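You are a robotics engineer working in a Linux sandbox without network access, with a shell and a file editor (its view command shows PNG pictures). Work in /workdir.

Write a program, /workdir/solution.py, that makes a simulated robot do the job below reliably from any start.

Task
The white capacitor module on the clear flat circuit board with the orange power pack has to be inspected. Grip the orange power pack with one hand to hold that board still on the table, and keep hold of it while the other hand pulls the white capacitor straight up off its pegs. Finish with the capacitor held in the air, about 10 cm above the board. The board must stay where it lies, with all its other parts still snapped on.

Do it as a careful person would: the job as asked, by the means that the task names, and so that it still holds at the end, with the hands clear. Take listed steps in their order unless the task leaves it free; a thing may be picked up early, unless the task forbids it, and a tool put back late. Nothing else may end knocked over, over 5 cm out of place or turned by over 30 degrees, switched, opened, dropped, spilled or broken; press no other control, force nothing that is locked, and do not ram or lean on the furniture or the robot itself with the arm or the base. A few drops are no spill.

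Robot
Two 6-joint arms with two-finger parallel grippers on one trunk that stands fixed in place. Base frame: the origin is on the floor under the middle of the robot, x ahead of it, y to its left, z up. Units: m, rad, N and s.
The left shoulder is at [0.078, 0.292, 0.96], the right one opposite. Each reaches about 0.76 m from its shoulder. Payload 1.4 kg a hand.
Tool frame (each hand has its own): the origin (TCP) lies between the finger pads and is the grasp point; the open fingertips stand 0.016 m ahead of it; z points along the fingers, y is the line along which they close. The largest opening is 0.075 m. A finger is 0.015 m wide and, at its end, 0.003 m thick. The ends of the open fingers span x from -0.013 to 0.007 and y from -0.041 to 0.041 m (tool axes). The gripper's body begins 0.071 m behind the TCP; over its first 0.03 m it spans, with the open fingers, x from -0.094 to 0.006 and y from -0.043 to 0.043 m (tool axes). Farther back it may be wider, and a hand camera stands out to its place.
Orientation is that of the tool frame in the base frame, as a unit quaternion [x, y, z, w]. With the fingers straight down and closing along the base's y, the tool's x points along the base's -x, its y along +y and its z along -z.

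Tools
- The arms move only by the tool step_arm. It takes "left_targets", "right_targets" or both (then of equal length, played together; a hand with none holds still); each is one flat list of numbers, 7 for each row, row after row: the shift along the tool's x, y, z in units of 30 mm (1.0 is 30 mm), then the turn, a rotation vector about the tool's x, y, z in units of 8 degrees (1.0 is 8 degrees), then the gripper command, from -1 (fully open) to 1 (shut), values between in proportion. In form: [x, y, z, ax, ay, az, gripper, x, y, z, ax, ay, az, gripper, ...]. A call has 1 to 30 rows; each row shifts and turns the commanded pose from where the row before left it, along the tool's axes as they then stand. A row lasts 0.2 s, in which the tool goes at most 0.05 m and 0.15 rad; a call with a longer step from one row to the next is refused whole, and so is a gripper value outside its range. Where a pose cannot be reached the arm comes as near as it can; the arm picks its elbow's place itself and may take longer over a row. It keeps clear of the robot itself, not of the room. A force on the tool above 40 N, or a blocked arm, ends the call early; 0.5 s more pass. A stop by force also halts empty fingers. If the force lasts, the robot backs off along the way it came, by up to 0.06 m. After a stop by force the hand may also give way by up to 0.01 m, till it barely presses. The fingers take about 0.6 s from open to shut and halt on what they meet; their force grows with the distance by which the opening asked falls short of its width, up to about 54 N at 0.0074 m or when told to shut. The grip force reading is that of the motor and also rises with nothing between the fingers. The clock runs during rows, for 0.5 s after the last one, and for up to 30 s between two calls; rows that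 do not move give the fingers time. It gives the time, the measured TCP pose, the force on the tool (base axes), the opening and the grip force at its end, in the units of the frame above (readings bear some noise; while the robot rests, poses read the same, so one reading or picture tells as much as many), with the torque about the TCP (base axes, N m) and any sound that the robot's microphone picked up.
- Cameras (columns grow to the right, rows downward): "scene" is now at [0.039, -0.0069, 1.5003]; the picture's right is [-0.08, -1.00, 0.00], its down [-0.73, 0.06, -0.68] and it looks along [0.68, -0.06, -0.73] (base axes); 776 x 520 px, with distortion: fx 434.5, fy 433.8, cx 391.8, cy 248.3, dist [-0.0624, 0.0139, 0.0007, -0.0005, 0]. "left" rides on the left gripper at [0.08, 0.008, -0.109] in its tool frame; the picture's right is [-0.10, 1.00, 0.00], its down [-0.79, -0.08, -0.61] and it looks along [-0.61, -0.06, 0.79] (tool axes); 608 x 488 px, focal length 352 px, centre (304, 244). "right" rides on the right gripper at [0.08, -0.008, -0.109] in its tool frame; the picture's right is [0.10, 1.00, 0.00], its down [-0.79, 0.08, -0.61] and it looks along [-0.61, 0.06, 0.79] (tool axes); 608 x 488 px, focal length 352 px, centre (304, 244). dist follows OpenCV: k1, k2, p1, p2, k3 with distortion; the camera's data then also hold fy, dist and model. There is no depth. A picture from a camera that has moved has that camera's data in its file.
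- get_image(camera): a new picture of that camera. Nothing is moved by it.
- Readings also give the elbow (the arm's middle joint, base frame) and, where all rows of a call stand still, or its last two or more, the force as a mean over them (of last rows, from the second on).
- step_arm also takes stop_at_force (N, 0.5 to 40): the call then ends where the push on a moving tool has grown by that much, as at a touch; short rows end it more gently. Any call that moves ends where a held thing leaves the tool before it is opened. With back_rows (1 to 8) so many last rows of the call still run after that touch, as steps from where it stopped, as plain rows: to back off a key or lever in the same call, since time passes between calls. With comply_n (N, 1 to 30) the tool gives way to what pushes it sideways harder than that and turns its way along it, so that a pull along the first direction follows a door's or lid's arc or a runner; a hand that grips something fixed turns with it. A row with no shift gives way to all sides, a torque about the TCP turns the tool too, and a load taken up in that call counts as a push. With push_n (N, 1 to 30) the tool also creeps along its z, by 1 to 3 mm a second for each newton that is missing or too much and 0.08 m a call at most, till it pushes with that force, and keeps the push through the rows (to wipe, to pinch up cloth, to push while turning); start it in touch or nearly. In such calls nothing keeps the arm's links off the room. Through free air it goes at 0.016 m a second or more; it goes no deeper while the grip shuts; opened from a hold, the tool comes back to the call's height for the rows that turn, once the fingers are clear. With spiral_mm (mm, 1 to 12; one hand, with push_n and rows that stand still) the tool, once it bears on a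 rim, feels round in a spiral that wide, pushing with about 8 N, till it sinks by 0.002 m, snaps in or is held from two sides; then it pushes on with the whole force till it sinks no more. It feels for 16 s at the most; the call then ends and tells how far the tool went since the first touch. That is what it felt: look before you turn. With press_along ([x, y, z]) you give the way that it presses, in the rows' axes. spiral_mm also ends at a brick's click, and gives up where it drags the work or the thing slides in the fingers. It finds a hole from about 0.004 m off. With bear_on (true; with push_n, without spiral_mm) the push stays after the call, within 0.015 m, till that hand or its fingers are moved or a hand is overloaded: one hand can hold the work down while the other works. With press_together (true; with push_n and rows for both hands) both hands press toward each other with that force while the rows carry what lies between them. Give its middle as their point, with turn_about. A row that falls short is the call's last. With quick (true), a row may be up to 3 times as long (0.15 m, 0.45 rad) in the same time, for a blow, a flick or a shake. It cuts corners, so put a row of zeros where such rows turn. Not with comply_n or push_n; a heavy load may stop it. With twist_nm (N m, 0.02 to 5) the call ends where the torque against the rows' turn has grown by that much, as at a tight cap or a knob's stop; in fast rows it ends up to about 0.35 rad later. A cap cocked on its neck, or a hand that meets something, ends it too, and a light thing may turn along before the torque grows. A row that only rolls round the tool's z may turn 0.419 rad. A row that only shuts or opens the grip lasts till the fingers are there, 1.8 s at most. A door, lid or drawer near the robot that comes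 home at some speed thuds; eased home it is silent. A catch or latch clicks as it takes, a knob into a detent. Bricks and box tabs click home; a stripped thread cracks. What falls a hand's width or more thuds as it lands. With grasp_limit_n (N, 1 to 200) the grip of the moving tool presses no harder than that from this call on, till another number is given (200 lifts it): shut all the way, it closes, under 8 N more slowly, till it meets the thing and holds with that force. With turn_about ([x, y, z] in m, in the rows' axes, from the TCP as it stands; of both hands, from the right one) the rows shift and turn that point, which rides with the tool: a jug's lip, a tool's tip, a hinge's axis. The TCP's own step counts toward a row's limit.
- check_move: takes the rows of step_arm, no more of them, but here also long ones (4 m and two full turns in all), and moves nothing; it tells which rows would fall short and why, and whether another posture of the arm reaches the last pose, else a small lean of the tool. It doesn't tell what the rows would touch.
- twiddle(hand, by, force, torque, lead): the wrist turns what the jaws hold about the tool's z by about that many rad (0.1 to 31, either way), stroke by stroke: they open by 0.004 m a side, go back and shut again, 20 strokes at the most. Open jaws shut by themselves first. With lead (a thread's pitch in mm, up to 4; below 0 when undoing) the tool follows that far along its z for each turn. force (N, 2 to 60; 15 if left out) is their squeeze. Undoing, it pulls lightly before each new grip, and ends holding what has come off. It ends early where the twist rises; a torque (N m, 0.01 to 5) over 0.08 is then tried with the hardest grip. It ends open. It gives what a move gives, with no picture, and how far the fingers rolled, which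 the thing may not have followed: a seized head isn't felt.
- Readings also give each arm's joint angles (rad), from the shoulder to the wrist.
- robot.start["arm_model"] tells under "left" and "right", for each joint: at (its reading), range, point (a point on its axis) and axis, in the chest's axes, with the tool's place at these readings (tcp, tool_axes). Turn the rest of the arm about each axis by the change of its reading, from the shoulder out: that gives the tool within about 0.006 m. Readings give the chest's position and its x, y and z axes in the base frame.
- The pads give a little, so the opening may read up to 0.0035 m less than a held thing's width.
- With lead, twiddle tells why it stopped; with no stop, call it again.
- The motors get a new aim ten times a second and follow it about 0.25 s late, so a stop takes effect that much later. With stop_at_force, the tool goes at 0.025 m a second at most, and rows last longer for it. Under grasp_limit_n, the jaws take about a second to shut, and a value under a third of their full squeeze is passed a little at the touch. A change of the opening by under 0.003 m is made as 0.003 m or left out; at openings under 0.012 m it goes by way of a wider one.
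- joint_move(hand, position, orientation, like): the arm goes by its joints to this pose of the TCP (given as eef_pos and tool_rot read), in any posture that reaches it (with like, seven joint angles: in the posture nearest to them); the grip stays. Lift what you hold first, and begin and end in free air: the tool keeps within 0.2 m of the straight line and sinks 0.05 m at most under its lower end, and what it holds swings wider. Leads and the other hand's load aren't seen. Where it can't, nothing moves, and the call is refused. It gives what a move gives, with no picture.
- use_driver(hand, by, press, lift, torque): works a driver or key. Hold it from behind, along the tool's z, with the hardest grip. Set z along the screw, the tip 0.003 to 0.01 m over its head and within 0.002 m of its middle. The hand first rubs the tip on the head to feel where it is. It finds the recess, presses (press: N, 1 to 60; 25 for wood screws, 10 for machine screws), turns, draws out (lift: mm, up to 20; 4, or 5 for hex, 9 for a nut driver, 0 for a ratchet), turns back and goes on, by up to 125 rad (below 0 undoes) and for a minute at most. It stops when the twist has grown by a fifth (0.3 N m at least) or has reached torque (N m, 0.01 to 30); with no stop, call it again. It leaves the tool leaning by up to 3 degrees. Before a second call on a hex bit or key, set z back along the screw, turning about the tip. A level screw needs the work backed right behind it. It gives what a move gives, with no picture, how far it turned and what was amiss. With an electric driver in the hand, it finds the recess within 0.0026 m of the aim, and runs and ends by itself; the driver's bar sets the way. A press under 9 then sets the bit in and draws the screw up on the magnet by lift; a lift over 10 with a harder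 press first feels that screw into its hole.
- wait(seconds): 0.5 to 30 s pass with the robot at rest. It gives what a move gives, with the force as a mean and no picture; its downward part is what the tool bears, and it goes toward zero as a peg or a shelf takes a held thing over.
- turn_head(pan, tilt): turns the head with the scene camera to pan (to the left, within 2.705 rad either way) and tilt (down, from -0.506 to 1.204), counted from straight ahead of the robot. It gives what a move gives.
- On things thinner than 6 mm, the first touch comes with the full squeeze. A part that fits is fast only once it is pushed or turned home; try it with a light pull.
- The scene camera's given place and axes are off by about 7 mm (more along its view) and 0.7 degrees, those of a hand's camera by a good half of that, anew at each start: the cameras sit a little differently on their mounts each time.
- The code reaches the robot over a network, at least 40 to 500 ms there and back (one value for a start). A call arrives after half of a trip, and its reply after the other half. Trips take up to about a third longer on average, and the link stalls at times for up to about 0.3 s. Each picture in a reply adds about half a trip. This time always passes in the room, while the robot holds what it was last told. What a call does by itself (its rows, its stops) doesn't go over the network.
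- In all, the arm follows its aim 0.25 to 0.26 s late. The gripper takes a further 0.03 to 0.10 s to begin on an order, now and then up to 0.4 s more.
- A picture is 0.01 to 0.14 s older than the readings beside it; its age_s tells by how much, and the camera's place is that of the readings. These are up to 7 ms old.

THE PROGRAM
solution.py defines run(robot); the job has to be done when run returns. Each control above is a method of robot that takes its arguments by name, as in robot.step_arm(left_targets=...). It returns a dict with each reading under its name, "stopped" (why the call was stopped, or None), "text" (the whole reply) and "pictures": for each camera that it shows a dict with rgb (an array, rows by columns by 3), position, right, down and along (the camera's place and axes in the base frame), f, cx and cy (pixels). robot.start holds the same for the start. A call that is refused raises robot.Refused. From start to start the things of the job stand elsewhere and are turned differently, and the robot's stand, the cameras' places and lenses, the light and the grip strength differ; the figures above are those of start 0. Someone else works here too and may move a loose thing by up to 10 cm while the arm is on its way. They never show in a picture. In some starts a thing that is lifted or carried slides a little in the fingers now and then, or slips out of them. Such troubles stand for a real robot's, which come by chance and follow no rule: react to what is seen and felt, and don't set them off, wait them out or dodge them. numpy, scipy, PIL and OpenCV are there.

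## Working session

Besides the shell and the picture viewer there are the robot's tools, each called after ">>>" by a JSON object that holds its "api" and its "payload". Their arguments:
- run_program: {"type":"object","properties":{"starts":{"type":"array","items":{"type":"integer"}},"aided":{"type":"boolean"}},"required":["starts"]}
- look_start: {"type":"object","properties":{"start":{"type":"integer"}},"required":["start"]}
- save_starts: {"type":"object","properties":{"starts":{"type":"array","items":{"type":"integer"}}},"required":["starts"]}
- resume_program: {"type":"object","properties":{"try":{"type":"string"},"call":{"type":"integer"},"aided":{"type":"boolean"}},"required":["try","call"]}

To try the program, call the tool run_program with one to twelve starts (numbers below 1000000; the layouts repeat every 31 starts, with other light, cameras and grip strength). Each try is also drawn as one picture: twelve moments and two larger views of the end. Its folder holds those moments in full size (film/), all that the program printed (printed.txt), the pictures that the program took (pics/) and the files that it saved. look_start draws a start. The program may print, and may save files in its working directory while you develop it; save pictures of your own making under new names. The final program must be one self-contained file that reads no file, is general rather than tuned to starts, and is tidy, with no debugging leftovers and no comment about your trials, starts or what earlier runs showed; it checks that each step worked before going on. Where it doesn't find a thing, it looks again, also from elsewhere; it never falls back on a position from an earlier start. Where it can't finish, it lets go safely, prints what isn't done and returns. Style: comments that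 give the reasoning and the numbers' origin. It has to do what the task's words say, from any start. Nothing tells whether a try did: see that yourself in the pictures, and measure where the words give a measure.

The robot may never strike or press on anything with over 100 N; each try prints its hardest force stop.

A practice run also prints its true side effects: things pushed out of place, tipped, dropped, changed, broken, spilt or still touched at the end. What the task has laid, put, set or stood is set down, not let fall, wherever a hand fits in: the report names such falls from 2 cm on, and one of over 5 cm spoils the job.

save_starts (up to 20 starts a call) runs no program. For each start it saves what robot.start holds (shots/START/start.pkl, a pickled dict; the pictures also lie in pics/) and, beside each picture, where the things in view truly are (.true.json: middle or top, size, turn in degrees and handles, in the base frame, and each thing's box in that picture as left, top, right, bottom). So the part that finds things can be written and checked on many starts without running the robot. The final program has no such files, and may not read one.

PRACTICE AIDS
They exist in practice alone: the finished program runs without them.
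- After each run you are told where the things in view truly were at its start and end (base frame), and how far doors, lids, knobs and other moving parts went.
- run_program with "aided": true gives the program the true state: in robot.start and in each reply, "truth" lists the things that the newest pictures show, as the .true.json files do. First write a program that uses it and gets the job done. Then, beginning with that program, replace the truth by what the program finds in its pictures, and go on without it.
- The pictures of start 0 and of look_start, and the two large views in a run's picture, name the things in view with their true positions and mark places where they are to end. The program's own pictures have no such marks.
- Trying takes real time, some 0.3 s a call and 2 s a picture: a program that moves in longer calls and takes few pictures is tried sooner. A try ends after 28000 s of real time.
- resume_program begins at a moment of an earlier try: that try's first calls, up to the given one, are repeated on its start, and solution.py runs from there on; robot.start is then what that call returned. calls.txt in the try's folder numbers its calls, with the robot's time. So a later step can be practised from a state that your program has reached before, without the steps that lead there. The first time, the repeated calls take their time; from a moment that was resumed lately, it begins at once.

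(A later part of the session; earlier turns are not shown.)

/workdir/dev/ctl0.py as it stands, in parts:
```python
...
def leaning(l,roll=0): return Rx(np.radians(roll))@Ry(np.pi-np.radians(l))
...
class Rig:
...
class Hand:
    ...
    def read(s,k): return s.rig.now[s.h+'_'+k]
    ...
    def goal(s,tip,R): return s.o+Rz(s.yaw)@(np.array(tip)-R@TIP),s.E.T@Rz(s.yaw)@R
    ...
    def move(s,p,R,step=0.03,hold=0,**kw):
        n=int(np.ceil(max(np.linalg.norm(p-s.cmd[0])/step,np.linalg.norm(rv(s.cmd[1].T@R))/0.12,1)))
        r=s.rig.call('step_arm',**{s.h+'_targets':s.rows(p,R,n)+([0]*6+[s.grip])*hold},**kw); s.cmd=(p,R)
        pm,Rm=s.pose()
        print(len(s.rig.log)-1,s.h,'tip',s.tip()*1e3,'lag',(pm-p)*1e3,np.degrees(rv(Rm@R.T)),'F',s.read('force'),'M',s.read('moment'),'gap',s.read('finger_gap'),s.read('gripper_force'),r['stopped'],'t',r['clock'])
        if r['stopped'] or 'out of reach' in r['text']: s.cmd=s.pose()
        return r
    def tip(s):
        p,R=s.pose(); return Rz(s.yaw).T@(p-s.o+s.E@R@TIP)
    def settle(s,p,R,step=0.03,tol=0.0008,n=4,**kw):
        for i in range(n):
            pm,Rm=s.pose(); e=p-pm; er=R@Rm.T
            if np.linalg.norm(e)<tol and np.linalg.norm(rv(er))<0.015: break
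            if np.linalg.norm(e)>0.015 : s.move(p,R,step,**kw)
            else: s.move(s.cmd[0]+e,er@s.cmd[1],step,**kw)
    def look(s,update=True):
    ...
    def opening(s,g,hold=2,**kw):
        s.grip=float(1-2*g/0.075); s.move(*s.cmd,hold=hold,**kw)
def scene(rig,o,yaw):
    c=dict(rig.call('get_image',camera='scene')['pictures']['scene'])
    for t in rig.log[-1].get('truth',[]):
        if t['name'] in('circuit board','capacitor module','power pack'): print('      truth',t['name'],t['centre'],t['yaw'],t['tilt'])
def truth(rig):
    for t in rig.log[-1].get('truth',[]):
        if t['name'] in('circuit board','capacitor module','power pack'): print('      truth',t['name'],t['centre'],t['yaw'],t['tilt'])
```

```bash
cd /workdir; grep -v -E "^(left_|right_|chest|head|clock)" runs/005_start0/printed.txt | cut -c1-220 | head -105
```

```text
1 left tip [-25.13  99.76 119.79] lag [-5.36 -0.05 -0.22] [-0.21  0.22 -0.56] F [-7.1, 2.7, -2.2] M [-0.02, 0.05, -0.08] gap 0.0749 0.1 None t 2.3
   cal [  78.5     7.22 -107.45]
   2 left look 35 36 tip [-25.82 100.59 120.32] rot [  3.02 -19.14  -3.83] o [544.97  53.52 799.49] yaw 22.74 E [ 3.94 -0.02 -0.  ]
3 right tip [-88.71 -89.78 102.49] lag [-3.28 -2.09  2.48] [ 0.3  -0.19  0.4 ] F [-1.6, -1.4, -1.9] M [0.05, -0.04, 0.08] gap 0.0749 0.0 None t 6.9
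   cal [  80.27  -11.33 -107.02]
   4 right look 37 39 tip [-89.9  -92.41 101.88] rot [ -0.18 -19.13   3.48] o [546.04  49.58 800.6 ] yaw 17.02 E [-1.31  0.76  0.  ]
5 right tip [-84.7  -89.34  56.48] lag [ 0.28 -0.31  6.48] [ 0.23 -0.36  0.4 ] F [-3.2, -2.2, 0.4] M [-0.04, 0.02, 0.02] gap 0.0749 0.0 None t 9.1
6 right tip [-84.42 -88.89  50.19] lag [ 0.66 -0.12  6.66] [ 0.52 -0.82  0.57] F [-0.7, -0.5, 1.9] M [-0.02, 0.07, 0.05] gap 0.0749 0.1 None t 10.2
   7 right look 32 37 tip [-84.89 -89.65  50.48] rot [  0.05 -20.17   0.34] o [546.49  50.21 800.31] yaw 16.86 E [-1.56  1.05  0.  ]
8 right tip [-83.92 -88.92  33.78] lag [0.94 0.3  3.78] [ 0.3  -0.25  0.26] F [2.1, 1.9, 0.4] M [-0.04, 0.1, -0.01] gap 0.0749 0.0 None t 12.4
9 right tip [-84.2  -89.17  32.58] lag [1.68 0.3  6.35] [ 0.52 -0.49  0.26] F [-1.5, -1.2, 1.8] M [0.0, 0.04, 0.04] gap 0.0749 0.1 None t 13.5
10 right tip [-85.36 -89.64  27.98] lag [ 1.52 -0.3   4.33] [ 0.14 -0.47  0.18] F [-3.7, -3.3, 0.6] M [0.04, -0.03, 0.03] gap 0.0749 0.0 None t 14.5
11 right tip [-85.36 -89.26  28.18] lag [ 1.27 -0.61  2.5 ] [-0.04 -0.43  0.24] F [-3.7, -1.9, -0.5] M [-0.02, -0.04, 0.05] gap 0.0749 0.1 None t 15.6
   12 right look 23 29 tip [-85.22 -89.28  28.06] rot [ -0.33 -19.92  -0.05] o [546.03  50.32 800.42] yaw 17.03 E [-1.71  0.99  0.  ]
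13 right tip [-85.22 -89.18  27.96] lag [ 1.27 -0.51  2.4 ] [-0.05 -0.32  0.24] F [-2.6, -2.2, -0.6] M [-0.05, -0.04, -0.01] gap 0.0661 0.0 None t 18.2
14 right tip [-83.63 -88.62  20.77] lag [2.33 0.26 7.16] [-0.06 -0.76  0.05] F [0.3, -0.5, 1.2] M [-0.06, 0.0, 0.0] gap 0.0661 0.0 None t 19.7
15 right tip [-86.3  -89.58  13.56] lag [ 1.3  -0.67  4.72] [-0.07 -0.62  0.01] F [-7.6, -4.4, 1.1] M [0.04, -0.05, -0.03] gap 0.0661 0.0 None t 20.8
16 right tip [-86.2  -89.34  13.56] lag [ 0.36 -1.31  2.29] [-0.22 -0.24 -0.07] F [0.8, -0.8, -0.3] M [-0.03, -0.06, -0.04] gap 0.0661 0.2 None t 21.8
17 right tip [-86.06 -88.55  13.56] lag [-0.67 -1.14 -0.15] [-0.37  0.13 -0.14] F [-6.7, -3.5, -1.1] M [0.0, -0.04, -0.01] gap 0.0661 0.1 None t 22.9
   18 right look 16 18 tip [-87.02 -88.28  14.34] rot [ -0.16 -19.45  -0.04] o [547.03  50.28 799.64] yaw 17.01 E [-1.85  1.1   0.  ]
19 right tip [-86.58 -89.49  14.84] lag [ 0.03 -2.14  0.35] [-0.45 -0.13 -0.16] F [1.2, 0.6, 2.1] M [-0.11, -0.04, -0.02] gap 0.0518 54.1 None t 25.8
   20 right look 15 19 tip [-87.27 -89.87  14.59] rot [ -0.35 -19.59  -0.  ] o [547.58  50.82 799.9 ] yaw 17.01 E [-1.92  1.17  0.  ]
      truth power pack [0.508, -0.066, 0.816] 20.0 0
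      truth capacitor module [0.507, 0.143, 0.81] 20.0 0
      truth circuit board [0.54, 0.051, 0.804] 20.0 0
21 right tip [-86.56 -89.89  13.05] lag [ 0.03 -2.54 -1.45] [-0.38 -0.57 -0.17] F [1.2, 0.0, 14.1] M [-0.22, 0.16, -0.07] gap 0.0518 53.4 None t 29.7
right joints allow a turn about the tool's z of: [1.92, -2.269]
   22 right look 14 18 tip [-86.85 -90.15  14.22] rot [ -0.33 -20.29   0.16] o [547.61  50.46 798.48] yaw 16.84 E [-1.8   0.94  0.  ]
      truth power pack [0.508, -0.065, 0.816] 20.0 0
      truth capacitor module [0.507, 0.143, 0.81] 20.0 0
      truth circuit board [0.54, 0.051, 0.804] 20.0 0
23 left tip [-2.16 98.05 55.49] lag [1.44 0.64 5.49] [ 0.4  -0.82 -0.39] F [0.8, -1.0, 1.5] M [0.06, 0.09, -0.06] gap 0.0749 0.1 None t 32.2
24 left tip [-4.   97.66 50.19] lag [1.58 0.37 5.68] [ 0.23 -0.81 -0.51] F [-1.9, 0.7, 0.7] M [0.03, 0.0, -0.03] gap 0.0749 0.0 None t 33.3
   25 left look 18 19 tip [-5.99 97.99 49.86] rot [  0.19 -18.13   0.08] o [546.6   53.92 799.83] yaw 22.51 E [ 4.32 -0.09 -0.  ]
26 left tip [-6.03 98.02 49.76] lag [1.58 0.47 5.58] [-0.06 -0.63 -0.44] F [-1.0, 0.4, 1.6] M [0.03, -0.01, -0.06] gap 0.0381 0.1 None t 35.7
27 left tip [-3.21 96.35 26.36] lag [ 1.25 -1.14  6.36] [-0.3  -0.38  0.03] F [-1.3, -0.3, 1.9] M [0.05, 0.06, 0.02] gap 0.0381 0.0 None t 37.3
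28 left tip [-5.28 98.38 18.96] lag [-0.1  -1.28  5.31] [-0.3  -0.46  0.1 ] F [-7.3, 2.0, 0.5] M [-0.04, -0.03, 0.02] gap 0.0381 0.0 None t 38.3
29 left tip [-4.25 98.09 17.86] lag [-0.36 -1.32  3.17] [-0.22 -0.41  0.19] F [-10.0, 2.5, 0.1] M [-0.05, -0.05, 0.01] gap 0.0381 0.1 None t 39.4
30 left tip [-4.65 97.39 19.56] lag [-0.71 -2.16  2.72] [-0.13 -0.36  0.17] F [-6.2, 1.9, -2.3] M [-0.04, -0.1, -0.01] gap 0.0381 0.0 None t 40.4
   31 left look 12 13 tip [-3.79 97.45 18.29] rot [ -0.48 -17.2   -0.  ] o [545.8   53.35 801.1 ] yaw 22.59 E [ 3.49  0.42 -0.  ]
32 left tip [-2.45 96.6  11.69] lag [ 1.26 -2.67  6.4 ] [-0.75 -0.37  0.05] F [1.2, 0.4, 2.3] M [-0.02, 0.16, -0.04] gap 0.0381 0.0 None t 42.7
33 left tip [-3.48 99.85  6.49] lag [ 1.02 -0.78  4.89] [-0.68 -0.37  0.06] F [-3.1, 1.9, 1.4] M [0.01, 0.08, 0.0] gap 0.0381 0.0 None t 43.9
34 left tip [-4.22 99.4   6.39] lag [0.29 0.41 3.27] [-0.62 -0.35  0.04] F [-4.0, 1.3, 0.5] M [-0.01, 0.02, -0.04] gap 0.0381 0.1 None t 45.0
35 left tip [-4.26 98.84  7.19] lag [-0.24  1.11  2.45] [-0.67 -0.24 -0.1 ] F [-9.6, 3.6, -0.3] M [-0.05, -0.03, -0.06] gap 0.0381 0.0 None t 46.1
   36 left look 12 12 tip [ -4.47 100.31   7.73] rot [ -0.02 -17.57  -0.18] o [546.56  52.09 800.56] yaw 22.64 E [ 3.38  0.7  -0.  ]
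37 left tip [ -4.8  100.4    6.13] lag [-0.54  1.01  2.85] [-0.47 -0.09 -0.06] F [-3.4, 2.3, -0.3] M [-0.03, 0.07, -0.05] gap 0.0381 0.1 None t 47.9
38 left tip [ -4.88 100.57   4.94] lag [-0.64  1.11  3.65] [-0.38  0.05 -0.05] F [-4.4, 2.8, -0.4] M [-0.05, 0.08, -0.04] gap 0.0381 0.1 None t 49.0
39 left tip [ -4.87 100.32   4.94] lag [-0.54  0.91  5.65] [-0.49  0.03 -0.06] F [-2.8, 2.0, 2.2] M [-0.05, 0.07, -0.03] gap 0.0381 0.0 None t 50.1
40 left tip [ -4.75 100.27   4.73] lag [-0.44  0.91  7.45] [-0.47 -0.09 -0.06] F [-0.1, 1.5, 2.8] M [0.0, 0.12, -0.1] gap 0.0381 0.0 None t 51.2
   41 left look 12 12 tip [ -5.6  100.45   5.1 ] rot [  0.08 -17.34  -0.24] o [547.52  52.26 800.2 ] yaw 22.73 E [ 3.2  0.8 -0. ]
   !! 42 ['heard: pop']
42 left tip [-2.98 98.32  5.1 ] lag [ 2.56 -0.09  7.45] [-0.31 -0.88 -0.05] F [0.3, 0.4, 2.2] M [0.04, 0.08, -0.01] gap 0.0213 54.0 None t 54.0
   43 left look 12 13 tip [-8.59 98.41  5.74] rot [  0.29 -18.47  -0.29] o [552.75  54.47 799.55] yaw 22.71 E [ 3.67  0.64 -0.  ]
      truth power pack [0.516, -0.062, 0.816] 20.0 0
      truth capacitor module [0.513, 0.146, 0.81] 20.0 1
      truth circuit board [0.547, 0.054, 0.804] 20.0 0
44 left tip [-2.94 98.35  5.2 ] lag [ 2.56 -0.09  3.55] [-0.18 -0.97 -0.03] F [-2.9, 2.0, 0.6] M [-0.05, -0.04, -0.06] gap 0.0213 54.3 None t 56.2
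      R [-78.59 -89.    12.47] [-4.4, -2.3, 16.5] [-0.26, 0.15, -0.01]
   45 right look 14 19 tip [-87.97 -89.93  15.14] rot [ -0.75 -22.32   0.08] o [555.42  54.02 796.97] yaw 17.22 E [-2.18  0.81  0.  ]
      truth power pack [0.516, -0.062, 0.816] 20.0 0
      truth capacitor module [0.513, 0.146, 0.81] 20.0 1
      truth circuit board [0.547, 0.054, 0.804] 20.0 0
46 left tip [-2.04 98.44  7.6 ] lag [3.36 0.31 1.95] [-0.06 -0.95 -0.01] F [-1.9, 1.4, 0.1] M [-0.04, 0.05, -0.04] gap 0.0213 54.2 None t 58.6
      R [-78.33 -88.66  12.37] [-3.1, -0.8, 16.5] [-0.3, 0.15, 0.0]
   47 right look 16 20 tip [-88.33 -90.33  15.65] rot [ -0.74 -22.21   0.16] o [555.64  54.94 796.37] yaw 17.26 E [-2.22  1.04  0.  ]
      truth power pack [0.516, -0.062, 0.816] 20.0 0
      truth capacitor module [0.513, 0.146, 0.813] 20.0 1
      truth circuit board [0.547, 0.055, 0.804] 20.0 0
48 left tip [-2.   98.53  8.5 ] lag [ 3.36  0.41 -1.15] [-0.06 -0.95 -0.01] F [-1.0, 0.9, -0.7] M [-0.03, 0.0, -0.05] gap 0.0213 53.8 None t 60.9
      R [-78.17 -88.81  12.47] [-3.8, -2.7, 16.5] [-0.25, 0.18, 0.02]
   49 right look 15 17 tip [-86.75 -90.36  14.61] rot [ -0.63 -22.57   0.34] o [554.78  54.26 797.51] yaw 17.07 E [-2.05  0.73  0.  ]
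      truth power pack [0.517, -0.062, 0.816] 20.0 0
      truth capacitor module [0.513, 0.146, 0.813] 20.0 1
      truth circuit board [0.548, 0.055, 0.804] 20.0 0
50 left tip [ -5.4  101.74   8.6 ] lag [-0.74  1.91 -5.05] [ 0.44 -0.02  0.07] F [-0.5, 0.9, -1.7] M [-0.01, -0.06, -0.03] gap 0.0213 54.0 None t 63.3
      R [-77.67 -88.62  12.67] [-4.9, -2.6, 16.5] [-0.25, 0.18, 0.01]
   51 right look 14 17 tip [-87.27 -90.33  14.93] rot [ -0.68 -22.54   0.31] o [555.36  54.84 797.39] yaw 17.24 E [-2.2   0.84  0.  ]
      truth power pack [0.517, -0.062, 0.816] 20.0 0
      truth capacitor module [0.509, 0.148, 0.813] 20.0 1
      truth circuit board [0.548, 0.055, 0.804] 20.0 0
52 left tip [ -5.98 102.47  11.51] lag [-1.44  2.31 -6.15] [ 0.61  0.36 -0.  ] F [-0.5, 0.6, -2.1] M [0.01, -0.03, -0.01] gap 0.0213 53.9 None t 65.7
      R [-77.29 -88.52  12.67] [-5.6, -3.0, 16.0] [-0.29, 0.15, 0.0]
   53 right look 15 16 tip [-87.15 -90.34  14.7 ] rot [ -0.66 -22.72   0.29] o [555.56  55.05 797.62] yaw 17.25 E [-2.15  0.78  0.  ]
      truth power pack [0.517, -0.062, 0.816] 20.0 0
      truth capacitor module [0.508, 0.148, 0.816] 20.0 1
      truth circuit board [0.548, 0.055, 0.804] 20.0 0
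54 left tip [ -7.33 103.16  13.41] lag [-2.84  2.41 -8.25] [ 0.66  0.74 -0.01] F [0.0, 0.0, -2.6] M [0.01, -0.05, -0.04] gap 0.0213 53.8 None t 68.2
      R [-77.22 -88.64  12.37] [-4.0, -2.9, 15.7] [-0.33, 0.13, 0.01]
   55 right look 14 15 tip [-87.16 -90.31  14.91] rot [ -0.74 -22.75   0.34] o [555.75  54.88 797.12] yaw 17.22 E [-2.22  0.73  0.  ]
      truth power pack [0.517, -0.061, 0.816] 20.0 0
      truth capacitor module [0.507, 0.149, 0.818] 20.0 2
      truth circuit board [0.548, 0.055, 0.804] 20.0 0
56 left tip [ -7.2  102.78  15.81] lag [-2.54  2.11 -9.85] [ 0.65  0.85 -0.12] F [0.2, 0.2, -2.7] M [0.03, -0.05, -0.03] gap 0.0213 53.9 None t 70.6
      R [-76.97 -88.61  12.38] [-4.7, -3.1, 15.8] [-0.27, 0.17, -0.01]
   57 right look 15 16 tip [-87.23 -90.3   14.94] rot [ -0.7  -22.74   0.29] o [555.95  55.04 797.08] yaw 17.25 E [-2.2   0.86  0.  ]
      truth power pack [0.518, -0.061, 0.816] 20.0 0
      truth capacitor module [0.507, 0.148, 0.82] 20.0 2
      truth circuit board [0.549, 0.055, 0.804] 20.0 0
58 left tip [ -7.66 103.33  19.81] lag [-3.14  2.41 -9.85] [ 0.74  0.98 -0.1 ] F [1.5, -0.5, -3.1] M [0.01, -0.08, -0.03] gap 0.0213 54.2 None t 72.9
      R [-76.62 -88.61  12.38] [-5.5, -1.7, 15.9] [-0.31, 0.17, 0.02]
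   59 right look 14 16 tip [-87.34 -90.38  15.11] rot [ -0.72 -22.77   0.37] o [556.48  55.17 796.92] yaw 17.19 E [-2.24  0.93  0.  ]
      truth power pack [0.518, -0.061, 0.816] 20.0 0
      truth capacitor module [0.508, 0.148, 0.825] 20.0 2
      truth circuit board [0.549, 0.055, 0.804] 20.0 0
60 left tip [ -6.97 102.39  23.91] lag [-2.14  1.81 -9.75] [ 0.74  0.98 -0.1 ] F [0.2, 0.9, -1.8] M [-0.01, -0.03, -0.03] gap 0.0213 54.2 None t 75.3
```

View /workdir/runs/005_start0/film.png

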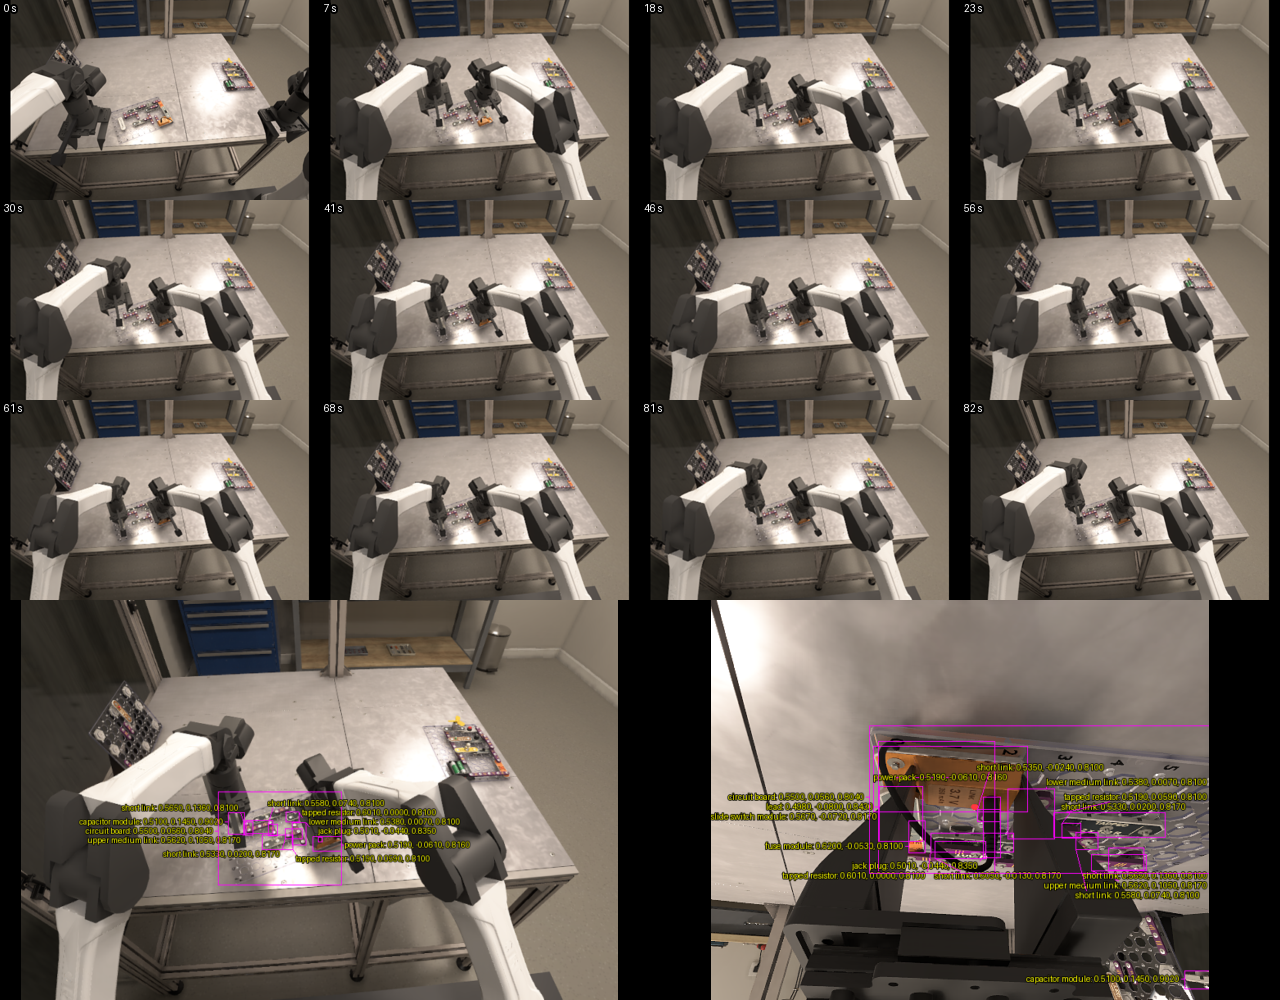

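```bash
cd /workdir; python3 -c "
import pickle,cv2,numpy as np
L=pickle.load(open('runs/005_start0/log.pkl','rb'))
for i in range(17,48):
    r=L[i]
    if 'clock' in r: print(i,r['clock'],r['right_eef_pos'],r['right_force'],r['right_moment'],r['right_joint angles'],r['right_finger_gap'],[ (t['name'][:5],t['centre']) for t in r['truth'] if t['name'] in('circuit board',)])
print(L[21]['text'])
ims=[]
for i in (18,20,45,41,43,65):
    c=list(L[i]['pictures'].values())[0]['rgb'][...,::-1]
    ims.append(cv2.resize(c[110:354,152:456],None,fx=2,fy=2,interpolation=cv2.INTER_CUBIC))
cv2.imwrite('m.png',np.vstack([np.hstack(ims[:3]),np.hstack(ims[3:])]))
"
```

```text
17 22.9 [0.4895, -0.0596, 0.8309] [-6.7, -3.5, -1.1] [0.0, -0.04, -0.01] [0.511, 0.782, 0.0, 1.337, 0.658, 1.627, 0.208] 0.0661 [('circu', [0.54, 0.05, 0.804])]
19 25.8 [0.4902, -0.0606, 0.8314] [1.2, 0.6, 2.1] [-0.11, -0.04, -0.02] [0.51, 0.78, 0.0, 1.335, 0.658, 1.628, 0.206] 0.0518 [('circu', [0.54, 0.051, 0.804])]
21 29.7 [0.4902, -0.061, 0.8296] [1.2, 0.0, 14.1] [-0.22, 0.16, -0.07] [0.51, 0.775, 0.0, 1.356, 0.635, 1.632, 0.206] 0.0518 [('circu', [0.54, 0.051, 0.804])]
23 32.2 [0.4904, -0.0607, 0.8294] [-0.7, -0.3, 15.7] [-0.28, 0.17, -0.07] [0.51, 0.775, 0.0, 1.358, 0.632, 1.632, 0.206] 0.0518 [('circu', [0.54, 0.051, 0.804])]
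24 33.3 [0.4904, -0.0608, 0.8292] [-1.9, -0.1, 15.6] [-0.3, 0.18, -0.02] [0.51, 0.77, 0.0, 1.367, 0.621, 1.632, 0.206] 0.0518 [('circu', [0.54, 0.051, 0.804])]
26 35.7 [0.4906, -0.0605, 0.829] [-4.6, -2.9, 15.5] [-0.24, 0.16, -0.05] [0.511, 0.771, 0.0, 1.368, 0.621, 1.634, 0.206] 0.0518 [('circu', [0.541, 0.051, 0.804])]
27 37.3 [0.4903, -0.06, 0.829] [-3.9, -2.7, 17.9] [-0.23, 0.19, -0.02] [0.511, 0.771, 0.0, 1.368, 0.62, 1.634, 0.206] 0.0518 [('circu', [0.541, 0.051, 0.804])]
28 38.3 [0.4906, -0.0604, 0.8291] [-5.0, -3.0, 15.9] [-0.21, 0.16, -0.03] [0.511, 0.771, 0.0, 1.368, 0.62, 1.634, 0.204] 0.0518 [('circu', [0.541, 0.051, 0.804])]
29 39.4 [0.4908, -0.0605, 0.829] [-3.4, -2.5, 18.5] [-0.24, 0.17, -0.02] [0.51, 0.771, 0.0, 1.368, 0.618, 1.634, 0.204] 0.0518 [('circu', [0.541, 0.051, 0.804])]
30 40.4 [0.4909, -0.0605, 0.829] [-4.2, -1.5, 17.2] [-0.2, 0.18, -0.02] [0.511, 0.771, 0.0, 1.368, 0.618, 1.634, 0.204] 0.0518 [('circu', [0.541, 0.051, 0.804])]
32 42.7 [0.4911, -0.0604, 0.829] [-4.0, -2.6, 16.5] [-0.19, 0.16, -0.04] [0.51, 0.771, 0.0, 1.368, 0.616, 1.634, 0.202] 0.0518 [('circu', [0.541, 0.052, 0.804])]
33 43.9 [0.4912, -0.0603, 0.829] [-4.7, -2.4, 16.6] [-0.24, 0.21, -0.01] [0.511, 0.771, 0.0, 1.368, 0.616, 1.634, 0.202] 0.0518 [('circu', [0.541, 0.052, 0.804])]
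34 45.0 [0.4913, -0.0603, 0.829] [-3.9, -1.1, 17.0] [-0.25, 0.16, 0.0] [0.511, 0.771, 0.0, 1.368, 0.616, 1.634, 0.202] 0.0518 [('circu', [0.541, 0.052, 0.804])]
35 46.1 [0.4914, -0.0601, 0.8288] [-4.5, -2.1, 17.0] [-0.23, 0.19, -0.02] [0.511, 0.771, 0.0, 1.368, 0.614, 1.634, 0.202] 0.0518 [('circu', [0.541, 0.052, 0.804])]
37 47.9 [0.4915, -0.06, 0.8288] [-4.2, -1.7, 16.3] [-0.22, 0.2, -0.01] [0.511, 0.771, 0.0, 1.368, 0.614, 1.634, 0.202] 0.0518 [('circu', [0.542, 0.052, 0.804])]
38 49.0 [0.4916, -0.0599, 0.8288] [-5.3, -1.8, 16.9] [-0.25, 0.18, 0.0] [0.511, 0.771, 0.0, 1.368, 0.613, 1.634, 0.202] 0.0518 [('circu', [0.542, 0.052, 0.804])]
39 50.1 [0.4917, -0.0599, 0.8288] [-4.4, -1.9, 16.6] [-0.25, 0.2, 0.0] [0.511, 0.771, 0.0, 1.368, 0.613, 1.634, 0.202] 0.0518 [('circu', [0.542, 0.052, 0.804])]
40 51.2 [0.4919, -0.0598, 0.8288] [-4.4, -1.6, 16.1] [-0.29, 0.24, -0.02] [0.511, 0.771, 0.0, 1.368, 0.613, 1.634, 0.202] 0.0518 [('circu', [0.542, 0.052, 0.804])]
42 54.0 [0.4968, -0.0581, 0.829] [-4.7, -2.6, 15.2] [-0.27, 0.17, 0.0] [0.51, 0.773, 0.0, 1.368, 0.588, 1.637, 0.201] 0.0518 [('circu', [0.547, 0.054, 0.804])]
44 56.2 [0.497, -0.058, 0.829] [-4.4, -2.3, 16.5] [-0.26, 0.15, -0.01] [0.51, 0.773, 0.0, 1.37, 0.588, 1.637, 0.199] 0.0518 [('circu', [0.547, 0.054, 0.804])]
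46 58.6 [0.4971, -0.0576, 0.8289] [-3.1, -0.8, 16.5] [-0.3, 0.15, 0.0] [0.511, 0.773, 0.0, 1.37, 0.586, 1.637, 0.199] 0.0518 [('circu', [0.547, 0.054, 0.804])]
clock: 29.7
left_eef_pos: [0.484, 0.1356, 0.9372]
left_tool_rot: [-0.168, 0.973, 0.025, 0.154]
left_force: [-4.2, 1.5, -1.2]
left_mean force: [-3.82, 1.59, -0.87]
left_moment: [-0.01, 0.06, -0.05]
left_finger_gap: 0.0749
left_gripper_force: 0.1
left_joint angles: [0.382, 0.641, 0.0, 1.134, 1.127, 1.773, 0.7]
left_elbow: [0.2251, 0.2342, 1.1719]
right_eef_pos: [0.4902, -0.061, 0.8296]
right_tool_rot: [-0.143, 0.972, 0.037, 0.185]
right_force: [1.2, 0.0, 14.1]
right_mean force: [1.88, 1.36, 11.52]
right_still pressing with: 15
right_moment: [-0.22, 0.16, -0.07]
right_finger_gap: 0.0518
right_gripper_force: 53.4
right_joint angles: [0.51, 0.775, 0.0, 1.356, 0.635, 1.632, 0.206]
right_elbow: [0.2389, -0.2, 1.149]
right joints allow a turn about the tool's z of: [1.92, -2.269]
chest position: [-0.0004, -0.0001, 0.9602]
chest axes: [[1.0, 0.0, 0.0004], [0.0, 1.0, 0.0], [-0.0004, 0.0, 1.0]]
head pan, tilt: [-0.08, 0.82]
```

View /workdir/m.png

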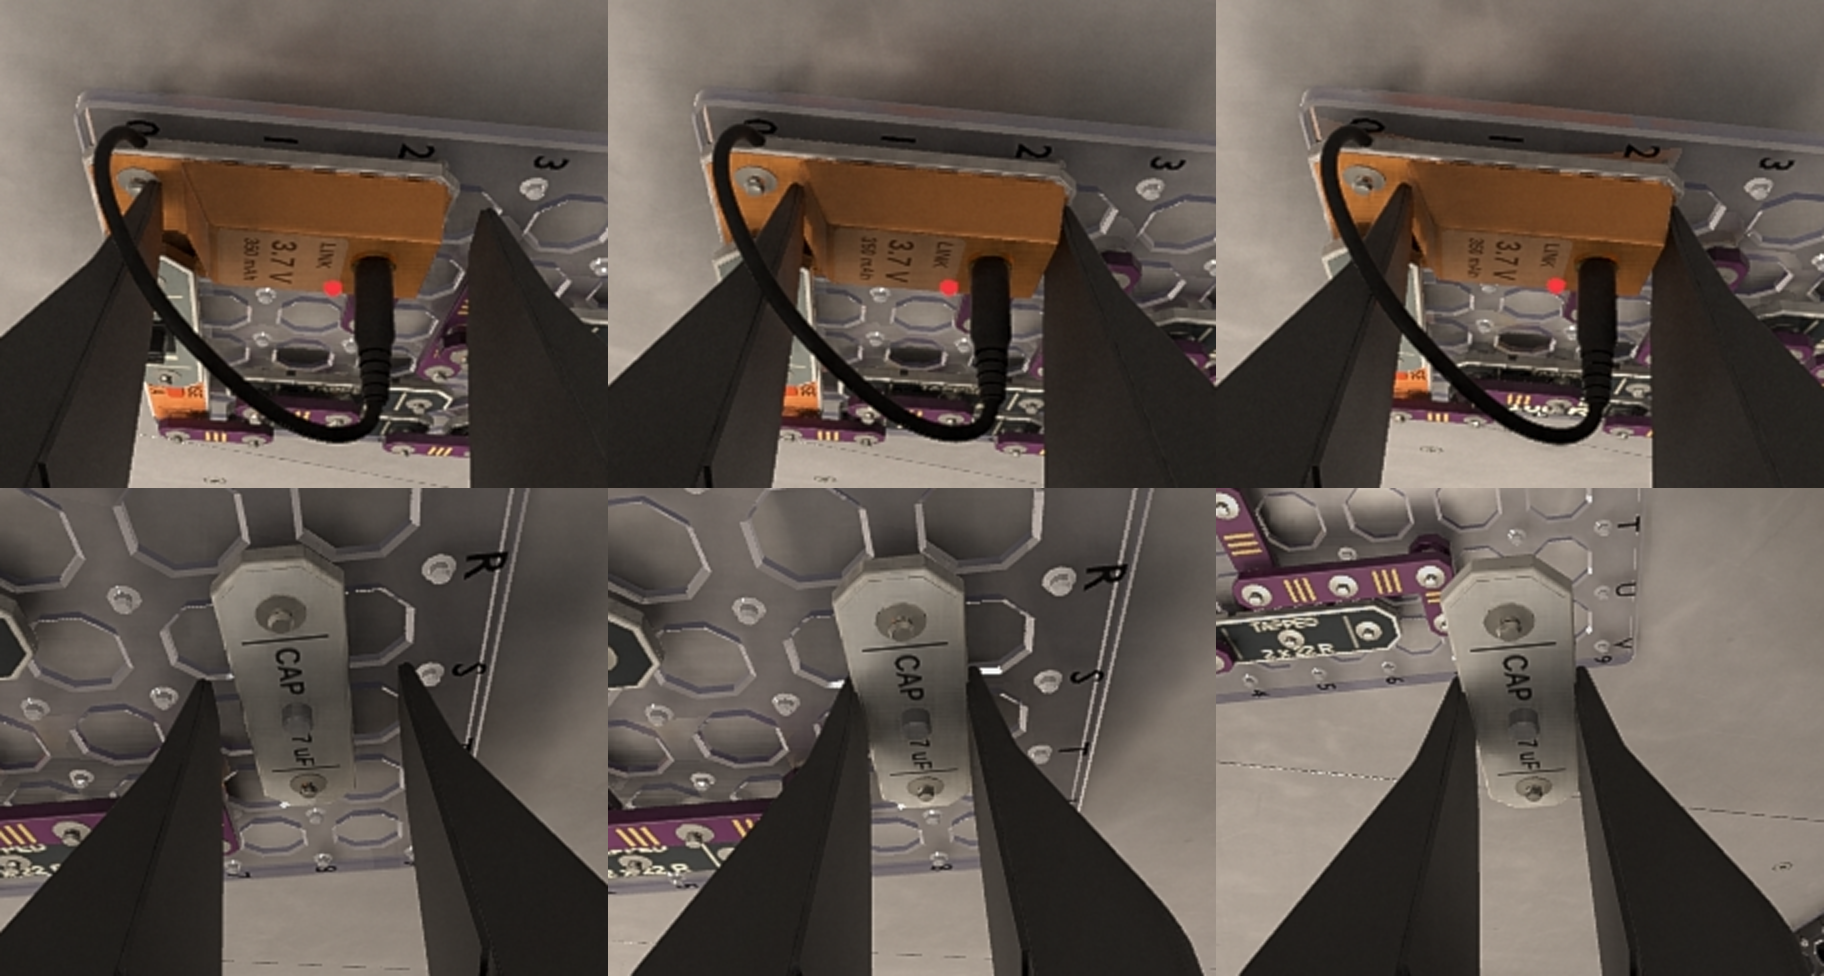

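```bash
cd /workdir; python3 - <<'E'
s=open('dev/ctl0.py').read()
s=s.replace("""            if np.linalg.norm(e)>0.015 : s.move(p,R,step,**kw)
            else: s.move(s.cmd[0]+e,er@s.cmd[1],step,**kw)""","""            s.move(s.cmd[0]+e,er@s.cmd[1],step if np.linalg.norm(e)>0.008 else 0.002,**kw)""")
s=s[:s.index('def scene(')]+'''def truth(rig):
    print('      truth',[(t['name'][:5],t['centre'],t['yaw'],t['tilt'],t['foot_top_z']) for t in sorted(rig.log[-1].get('truth',[]),key=lambda t:t['name']) if t['name'] in('circuit board','capacitor module','power pack')])
'''
open('dev/ctl0.py','w').write(s)
E
cat > dev/exp1.py <<'E'
def run(robot):
    rig=Rig(robot); L,R=Hand(rig,'left'),Hand(rig,'right')
    T={t['name']:t for t in robot.start['truth']}
    for h in(L,R): h.o=np.r_[T['circuit board']['centre'][:2],0.8]; h.yaw=np.radians(T['circuit board']['yaw'])
    try:
        RL=leaning(18); RR=leaning(16)
        L.move(*L.goal([-0.02,0.098,0.12],RL)); L.look()
        R.move(*R.goal([-0.082,-0.089,0.09],RR)); R.look()
        R.settle(*R.goal([-0.082,-0.089,0.04],RR),n=2); R.look()
        R.opening(0.066)
        R.settle(*R.goal([-0.082,-0.089,0.022],RR),step=0.005,n=2); R.look()
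        R.settle(*R.goal([-0.082,-0.089,0.015],RR),step=0.005,n=3); R.look()
        R.opening(0,hold=4); R.look(False); truth(rig)
        L.settle(*L.goal([-0.004,0.098,0.05],RL),n=2); L.look()
        L.opening(0.036)
        L.settle(*L.goal([-0.004,0.098,0.02],RL),step=0.01,n=2); L.look()
        L.settle(*L.goal([-0.004,0.098,0.010],RL),step=0.004,n=3); L.look()
        L.settle(*L.goal([-0.004,0.098,0.0055],RL),step=0.004,tol=0.0005); L.look()
        L.opening(0,hold=8,grasp_limit_n=6); truth(rig)
        L.opening(0,hold=4,grasp_limit_n=20); truth(rig)
        L.opening(0,hold=4,grasp_limit_n=200); truth(rig)
        for i in range(12):
            L.move(L.cmd[0]+[0,0,0.003],L.cmd[1],step=0.001); print('      R',R.tip()*1e3,R.read('force'),R.read('moment'),R.read('joint angles'))
            truth(rig)
        L.move(*L.goal([-0.004,0.098,0.105],RL),step=0.01); L.look(False); truth(rig)
    finally: pickle.dump(rig.log,open('log.pkl','wb'))
E
cat dev/vis0.py dev/ctl0.py dev/exp1.py > solution.py
```

```text
(no output)
```

>>> {"api": "run_program", "payload": {"starts": [0], "aided": true}}

```text
start 0: the program ran to its end; ended at 73 s after 47 calls; force stops 0; side effects: power pack is still touched; picture: runs/006_start0/film.png
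truly, at the start (base frame, m): power pack middle [0.508, -0.066, 0.816], turned 20.0 degrees; capacitor module middle [0.506, 0.142, 0.81], turned 20.0 degrees; tapped resistor middle [0.509, 0.054, 0.81], turned 20.0 degrees; upper medium link middle [0.552, 0.099, 0.817], turned 20.0 degrees; short link middle [0.556, 0.13, 0.81], turned 20.0 degrees; short link middle [0.523, 0.014, 0.817], turned 20.0 degrees; short link middle [0.548, 0.068, 0.81], turned 20.0 degrees; circuit board middle [0.54, 0.05, 0.804], turned 20.0 degrees; jack plug middle [0.491, -0.05, 0.835], turned 20.0 degrees; lower medium link middle [0.528, 0.001, 0.81], turned 20.0 degrees; lead middle [0.488, -0.085, 0.843]; tapped resistor middle [0.588, 0.082, 0.81], turned 20.0 degrees; short link middle [0.524, -0.03, 0.81], turned 20.0 degrees; short link middle [0.602, 0.043, 0.817], turned 20.0 degrees; tapped resistor middle [0.59, -0.006, 0.81], turned 20.0 degrees; short link middle [0.595, -0.019, 0.817], turned 20.0 degrees
truly, at the end (base frame, m): power pack middle [0.509, -0.066, 0.818], turned 20.0 degrees; capacitor module middle [0.503, 0.143, 0.899], turned 20.0 degrees; jack plug middle [0.491, -0.051, 0.838], turned 20.0 degrees; lead middle [0.488, -0.086, 0.844]; short link middle [0.525, -0.029, 0.81], turned 20.0 degrees; slide switch module middle [0.558, -0.077, 0.818], turned 20.0 degrees; lower medium link middle [0.528, 0.002, 0.81], turned 20.0 degrees; short link middle [0.523, 0.015, 0.817], turned 20.0 degrees; short link middle [0.595, -0.018, 0.817], turned 20.0 degrees; tapped resistor middle [0.591, -0.005, 0.81], turned 20.0 degrees; upper medium link middle [0.552, 0.1, 0.817], turned 20.0 degrees; short link middle [0.555, 0.131, 0.81], turned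 20.0 degrees; fuse module middle [0.61, -0.058, 0.81], turned 20.0 degrees; tapped resistor middle [0.509, 0.054, 0.81], turned 20.0 degrees; circuit board middle [0.54, 0.051, 0.804], turned 20.0 degrees; short link middle [0.548, 0.069, 0.81], turned 20.0 degrees
truly, parts that move: main switch slides from 0 (shut) to 6 (open) mm: 0 at the start, 0 to 0 on the way, 0 at the end
3, 0.0, 1.185, 0.787, 1.614, 0.197]
      truth [('capac', [0.5, 0.145, 0.819], 20.0, 2, [0.812, 0.826]), ('circu', [0.54, 0.051, 0.804], 20.0, 0, [0.8, 0.807]), ('power', [0.509, -0.066, 0.818], 20.0, 3, [0.804, 0.832])]
42 left tip [ -9.57 103.64  17.36] lag [ -3.57   2.77 -11.13] [0.37 1.12 0.04] F [1.5, -0.4, -3.3] M [0.03, -0.04, -0.03] gap 0.0213 53.6 None t 65.0
      R [-80.54 -89.32  16.93] [1.4, 1.8, 2.0] [-0.11, 0.02, -0.02] [0.499, 0.853, 0.0, 1.187, 0.787, 1.614, 0.197]
      truth [('capac', [0.499, 0.145, 0.821], 20.0, 2, [0.814, 0.828]), ('circu', [0.54, 0.051, 0.804], 20.0, 0, [0.8, 0.807]), ('power', [0.509, -0.066, 0.818], 20.0, 3, [0.804, 0.832])]
43 left tip [-10.02 104.46  20.36] lag [ -4.27   3.37 -11.13] [0.35 1.24 0.04] F [0.0, 0.5, -2.5] M [0.02, -0.06, 0.03] gap 0.0213 54.0 None t 66.7
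      R [-80.54 -89.32  16.93] [2.1, 1.7, 3.2] [-0.1, -0.05, -0.03] [0.499, 0.853, 0.0, 1.187, 0.787, 1.614, 0.197]
      truth [('capac', [0.499, 0.145, 0.824], 20.0, 2, [0.817, 0.831]), ('circu', [0.54, 0.051, 0.804], 20.0, 0, [0.8, 0.807]), ('power', [0.509, -0.066, 0.818], 20.0, 3, [0.804, 0.832])]
44 left tip [ -9.79 104.16  23.26] lag [ -3.97   3.17 -11.23] [0.37 1.12 0.04] F [0.0, 0.4, -3.1] M [-0.01, -0.03, -0.01] gap 0.0213 53.9 None t 68.4
      R [-80.54 -89.32  16.93] [0.8, 0.8, 2.7] [-0.09, -0.01, -0.02] [0.499, 0.853, 0.0, 1.187, 0.785, 1.614, 0.197]
      truth [('capac', [0.499, 0.145, 0.828], 20.0, 2, [0.821, 0.835]), ('circu', [0.54, 0.051, 0.804], 20.0, 0, [0.8, 0.807]), ('power', [0.509, -0.066, 0.818], 20.0, 3, [0.804, 0.832])]
45 left tip [ -9.09 103.67  27.35] lag [ -3.17   2.97 -10.13] [ 0.41  1.01 -0.07] F [1.7, -0.4, -2.5] M [0.03, -0.03, 0.0] gap 0.0213 53.7 None t 70.0
      R [-80.54 -89.32  16.93] [1.4, 0.8, 2.0] [-0.14, 0.0, -0.04] [0.499, 0.853, 0.0, 1.187, 0.785, 1.614, 0.197]
      truth [('capac', [0.5, 0.145, 0.831], 20.0, 2, [0.824, 0.838]), ('circu', [0.54, 0.051, 0.804], 20.0, 0, [0.8, 0.807]), ('power', [0.509, -0.066, 0.818], 20.0, 3, [0.804, 0.832])]
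46 left tip [ -5.86 101.88  94.74] lag [ -2.99   2.74 -10.27] [0.47 0.72 0.37] F [-0.9, 0.2, -2.1] M [-0.05, -0.06, 0.03] gap 0.0213 53.9 None t 72.3
   47 left look 25 26 tip [-5.54 99.56 93.6 ] rot [  1.02 -18.18  -0.1 ] o [545.22  52.78 801.39] yaw 22.71 E [ 4.1  0.1 -0. ]
      truth [('capac', [0.503, 0.143, 0.899], 20.0, 1, [0.893, 0.905]), ('circu', [0.54, 0.051, 0.804], 20.0, 0, [0.8, 0.807]), ('power', [0.509, -0.066, 0.818], 20.0, 3, [0.804, 0.832])]
```

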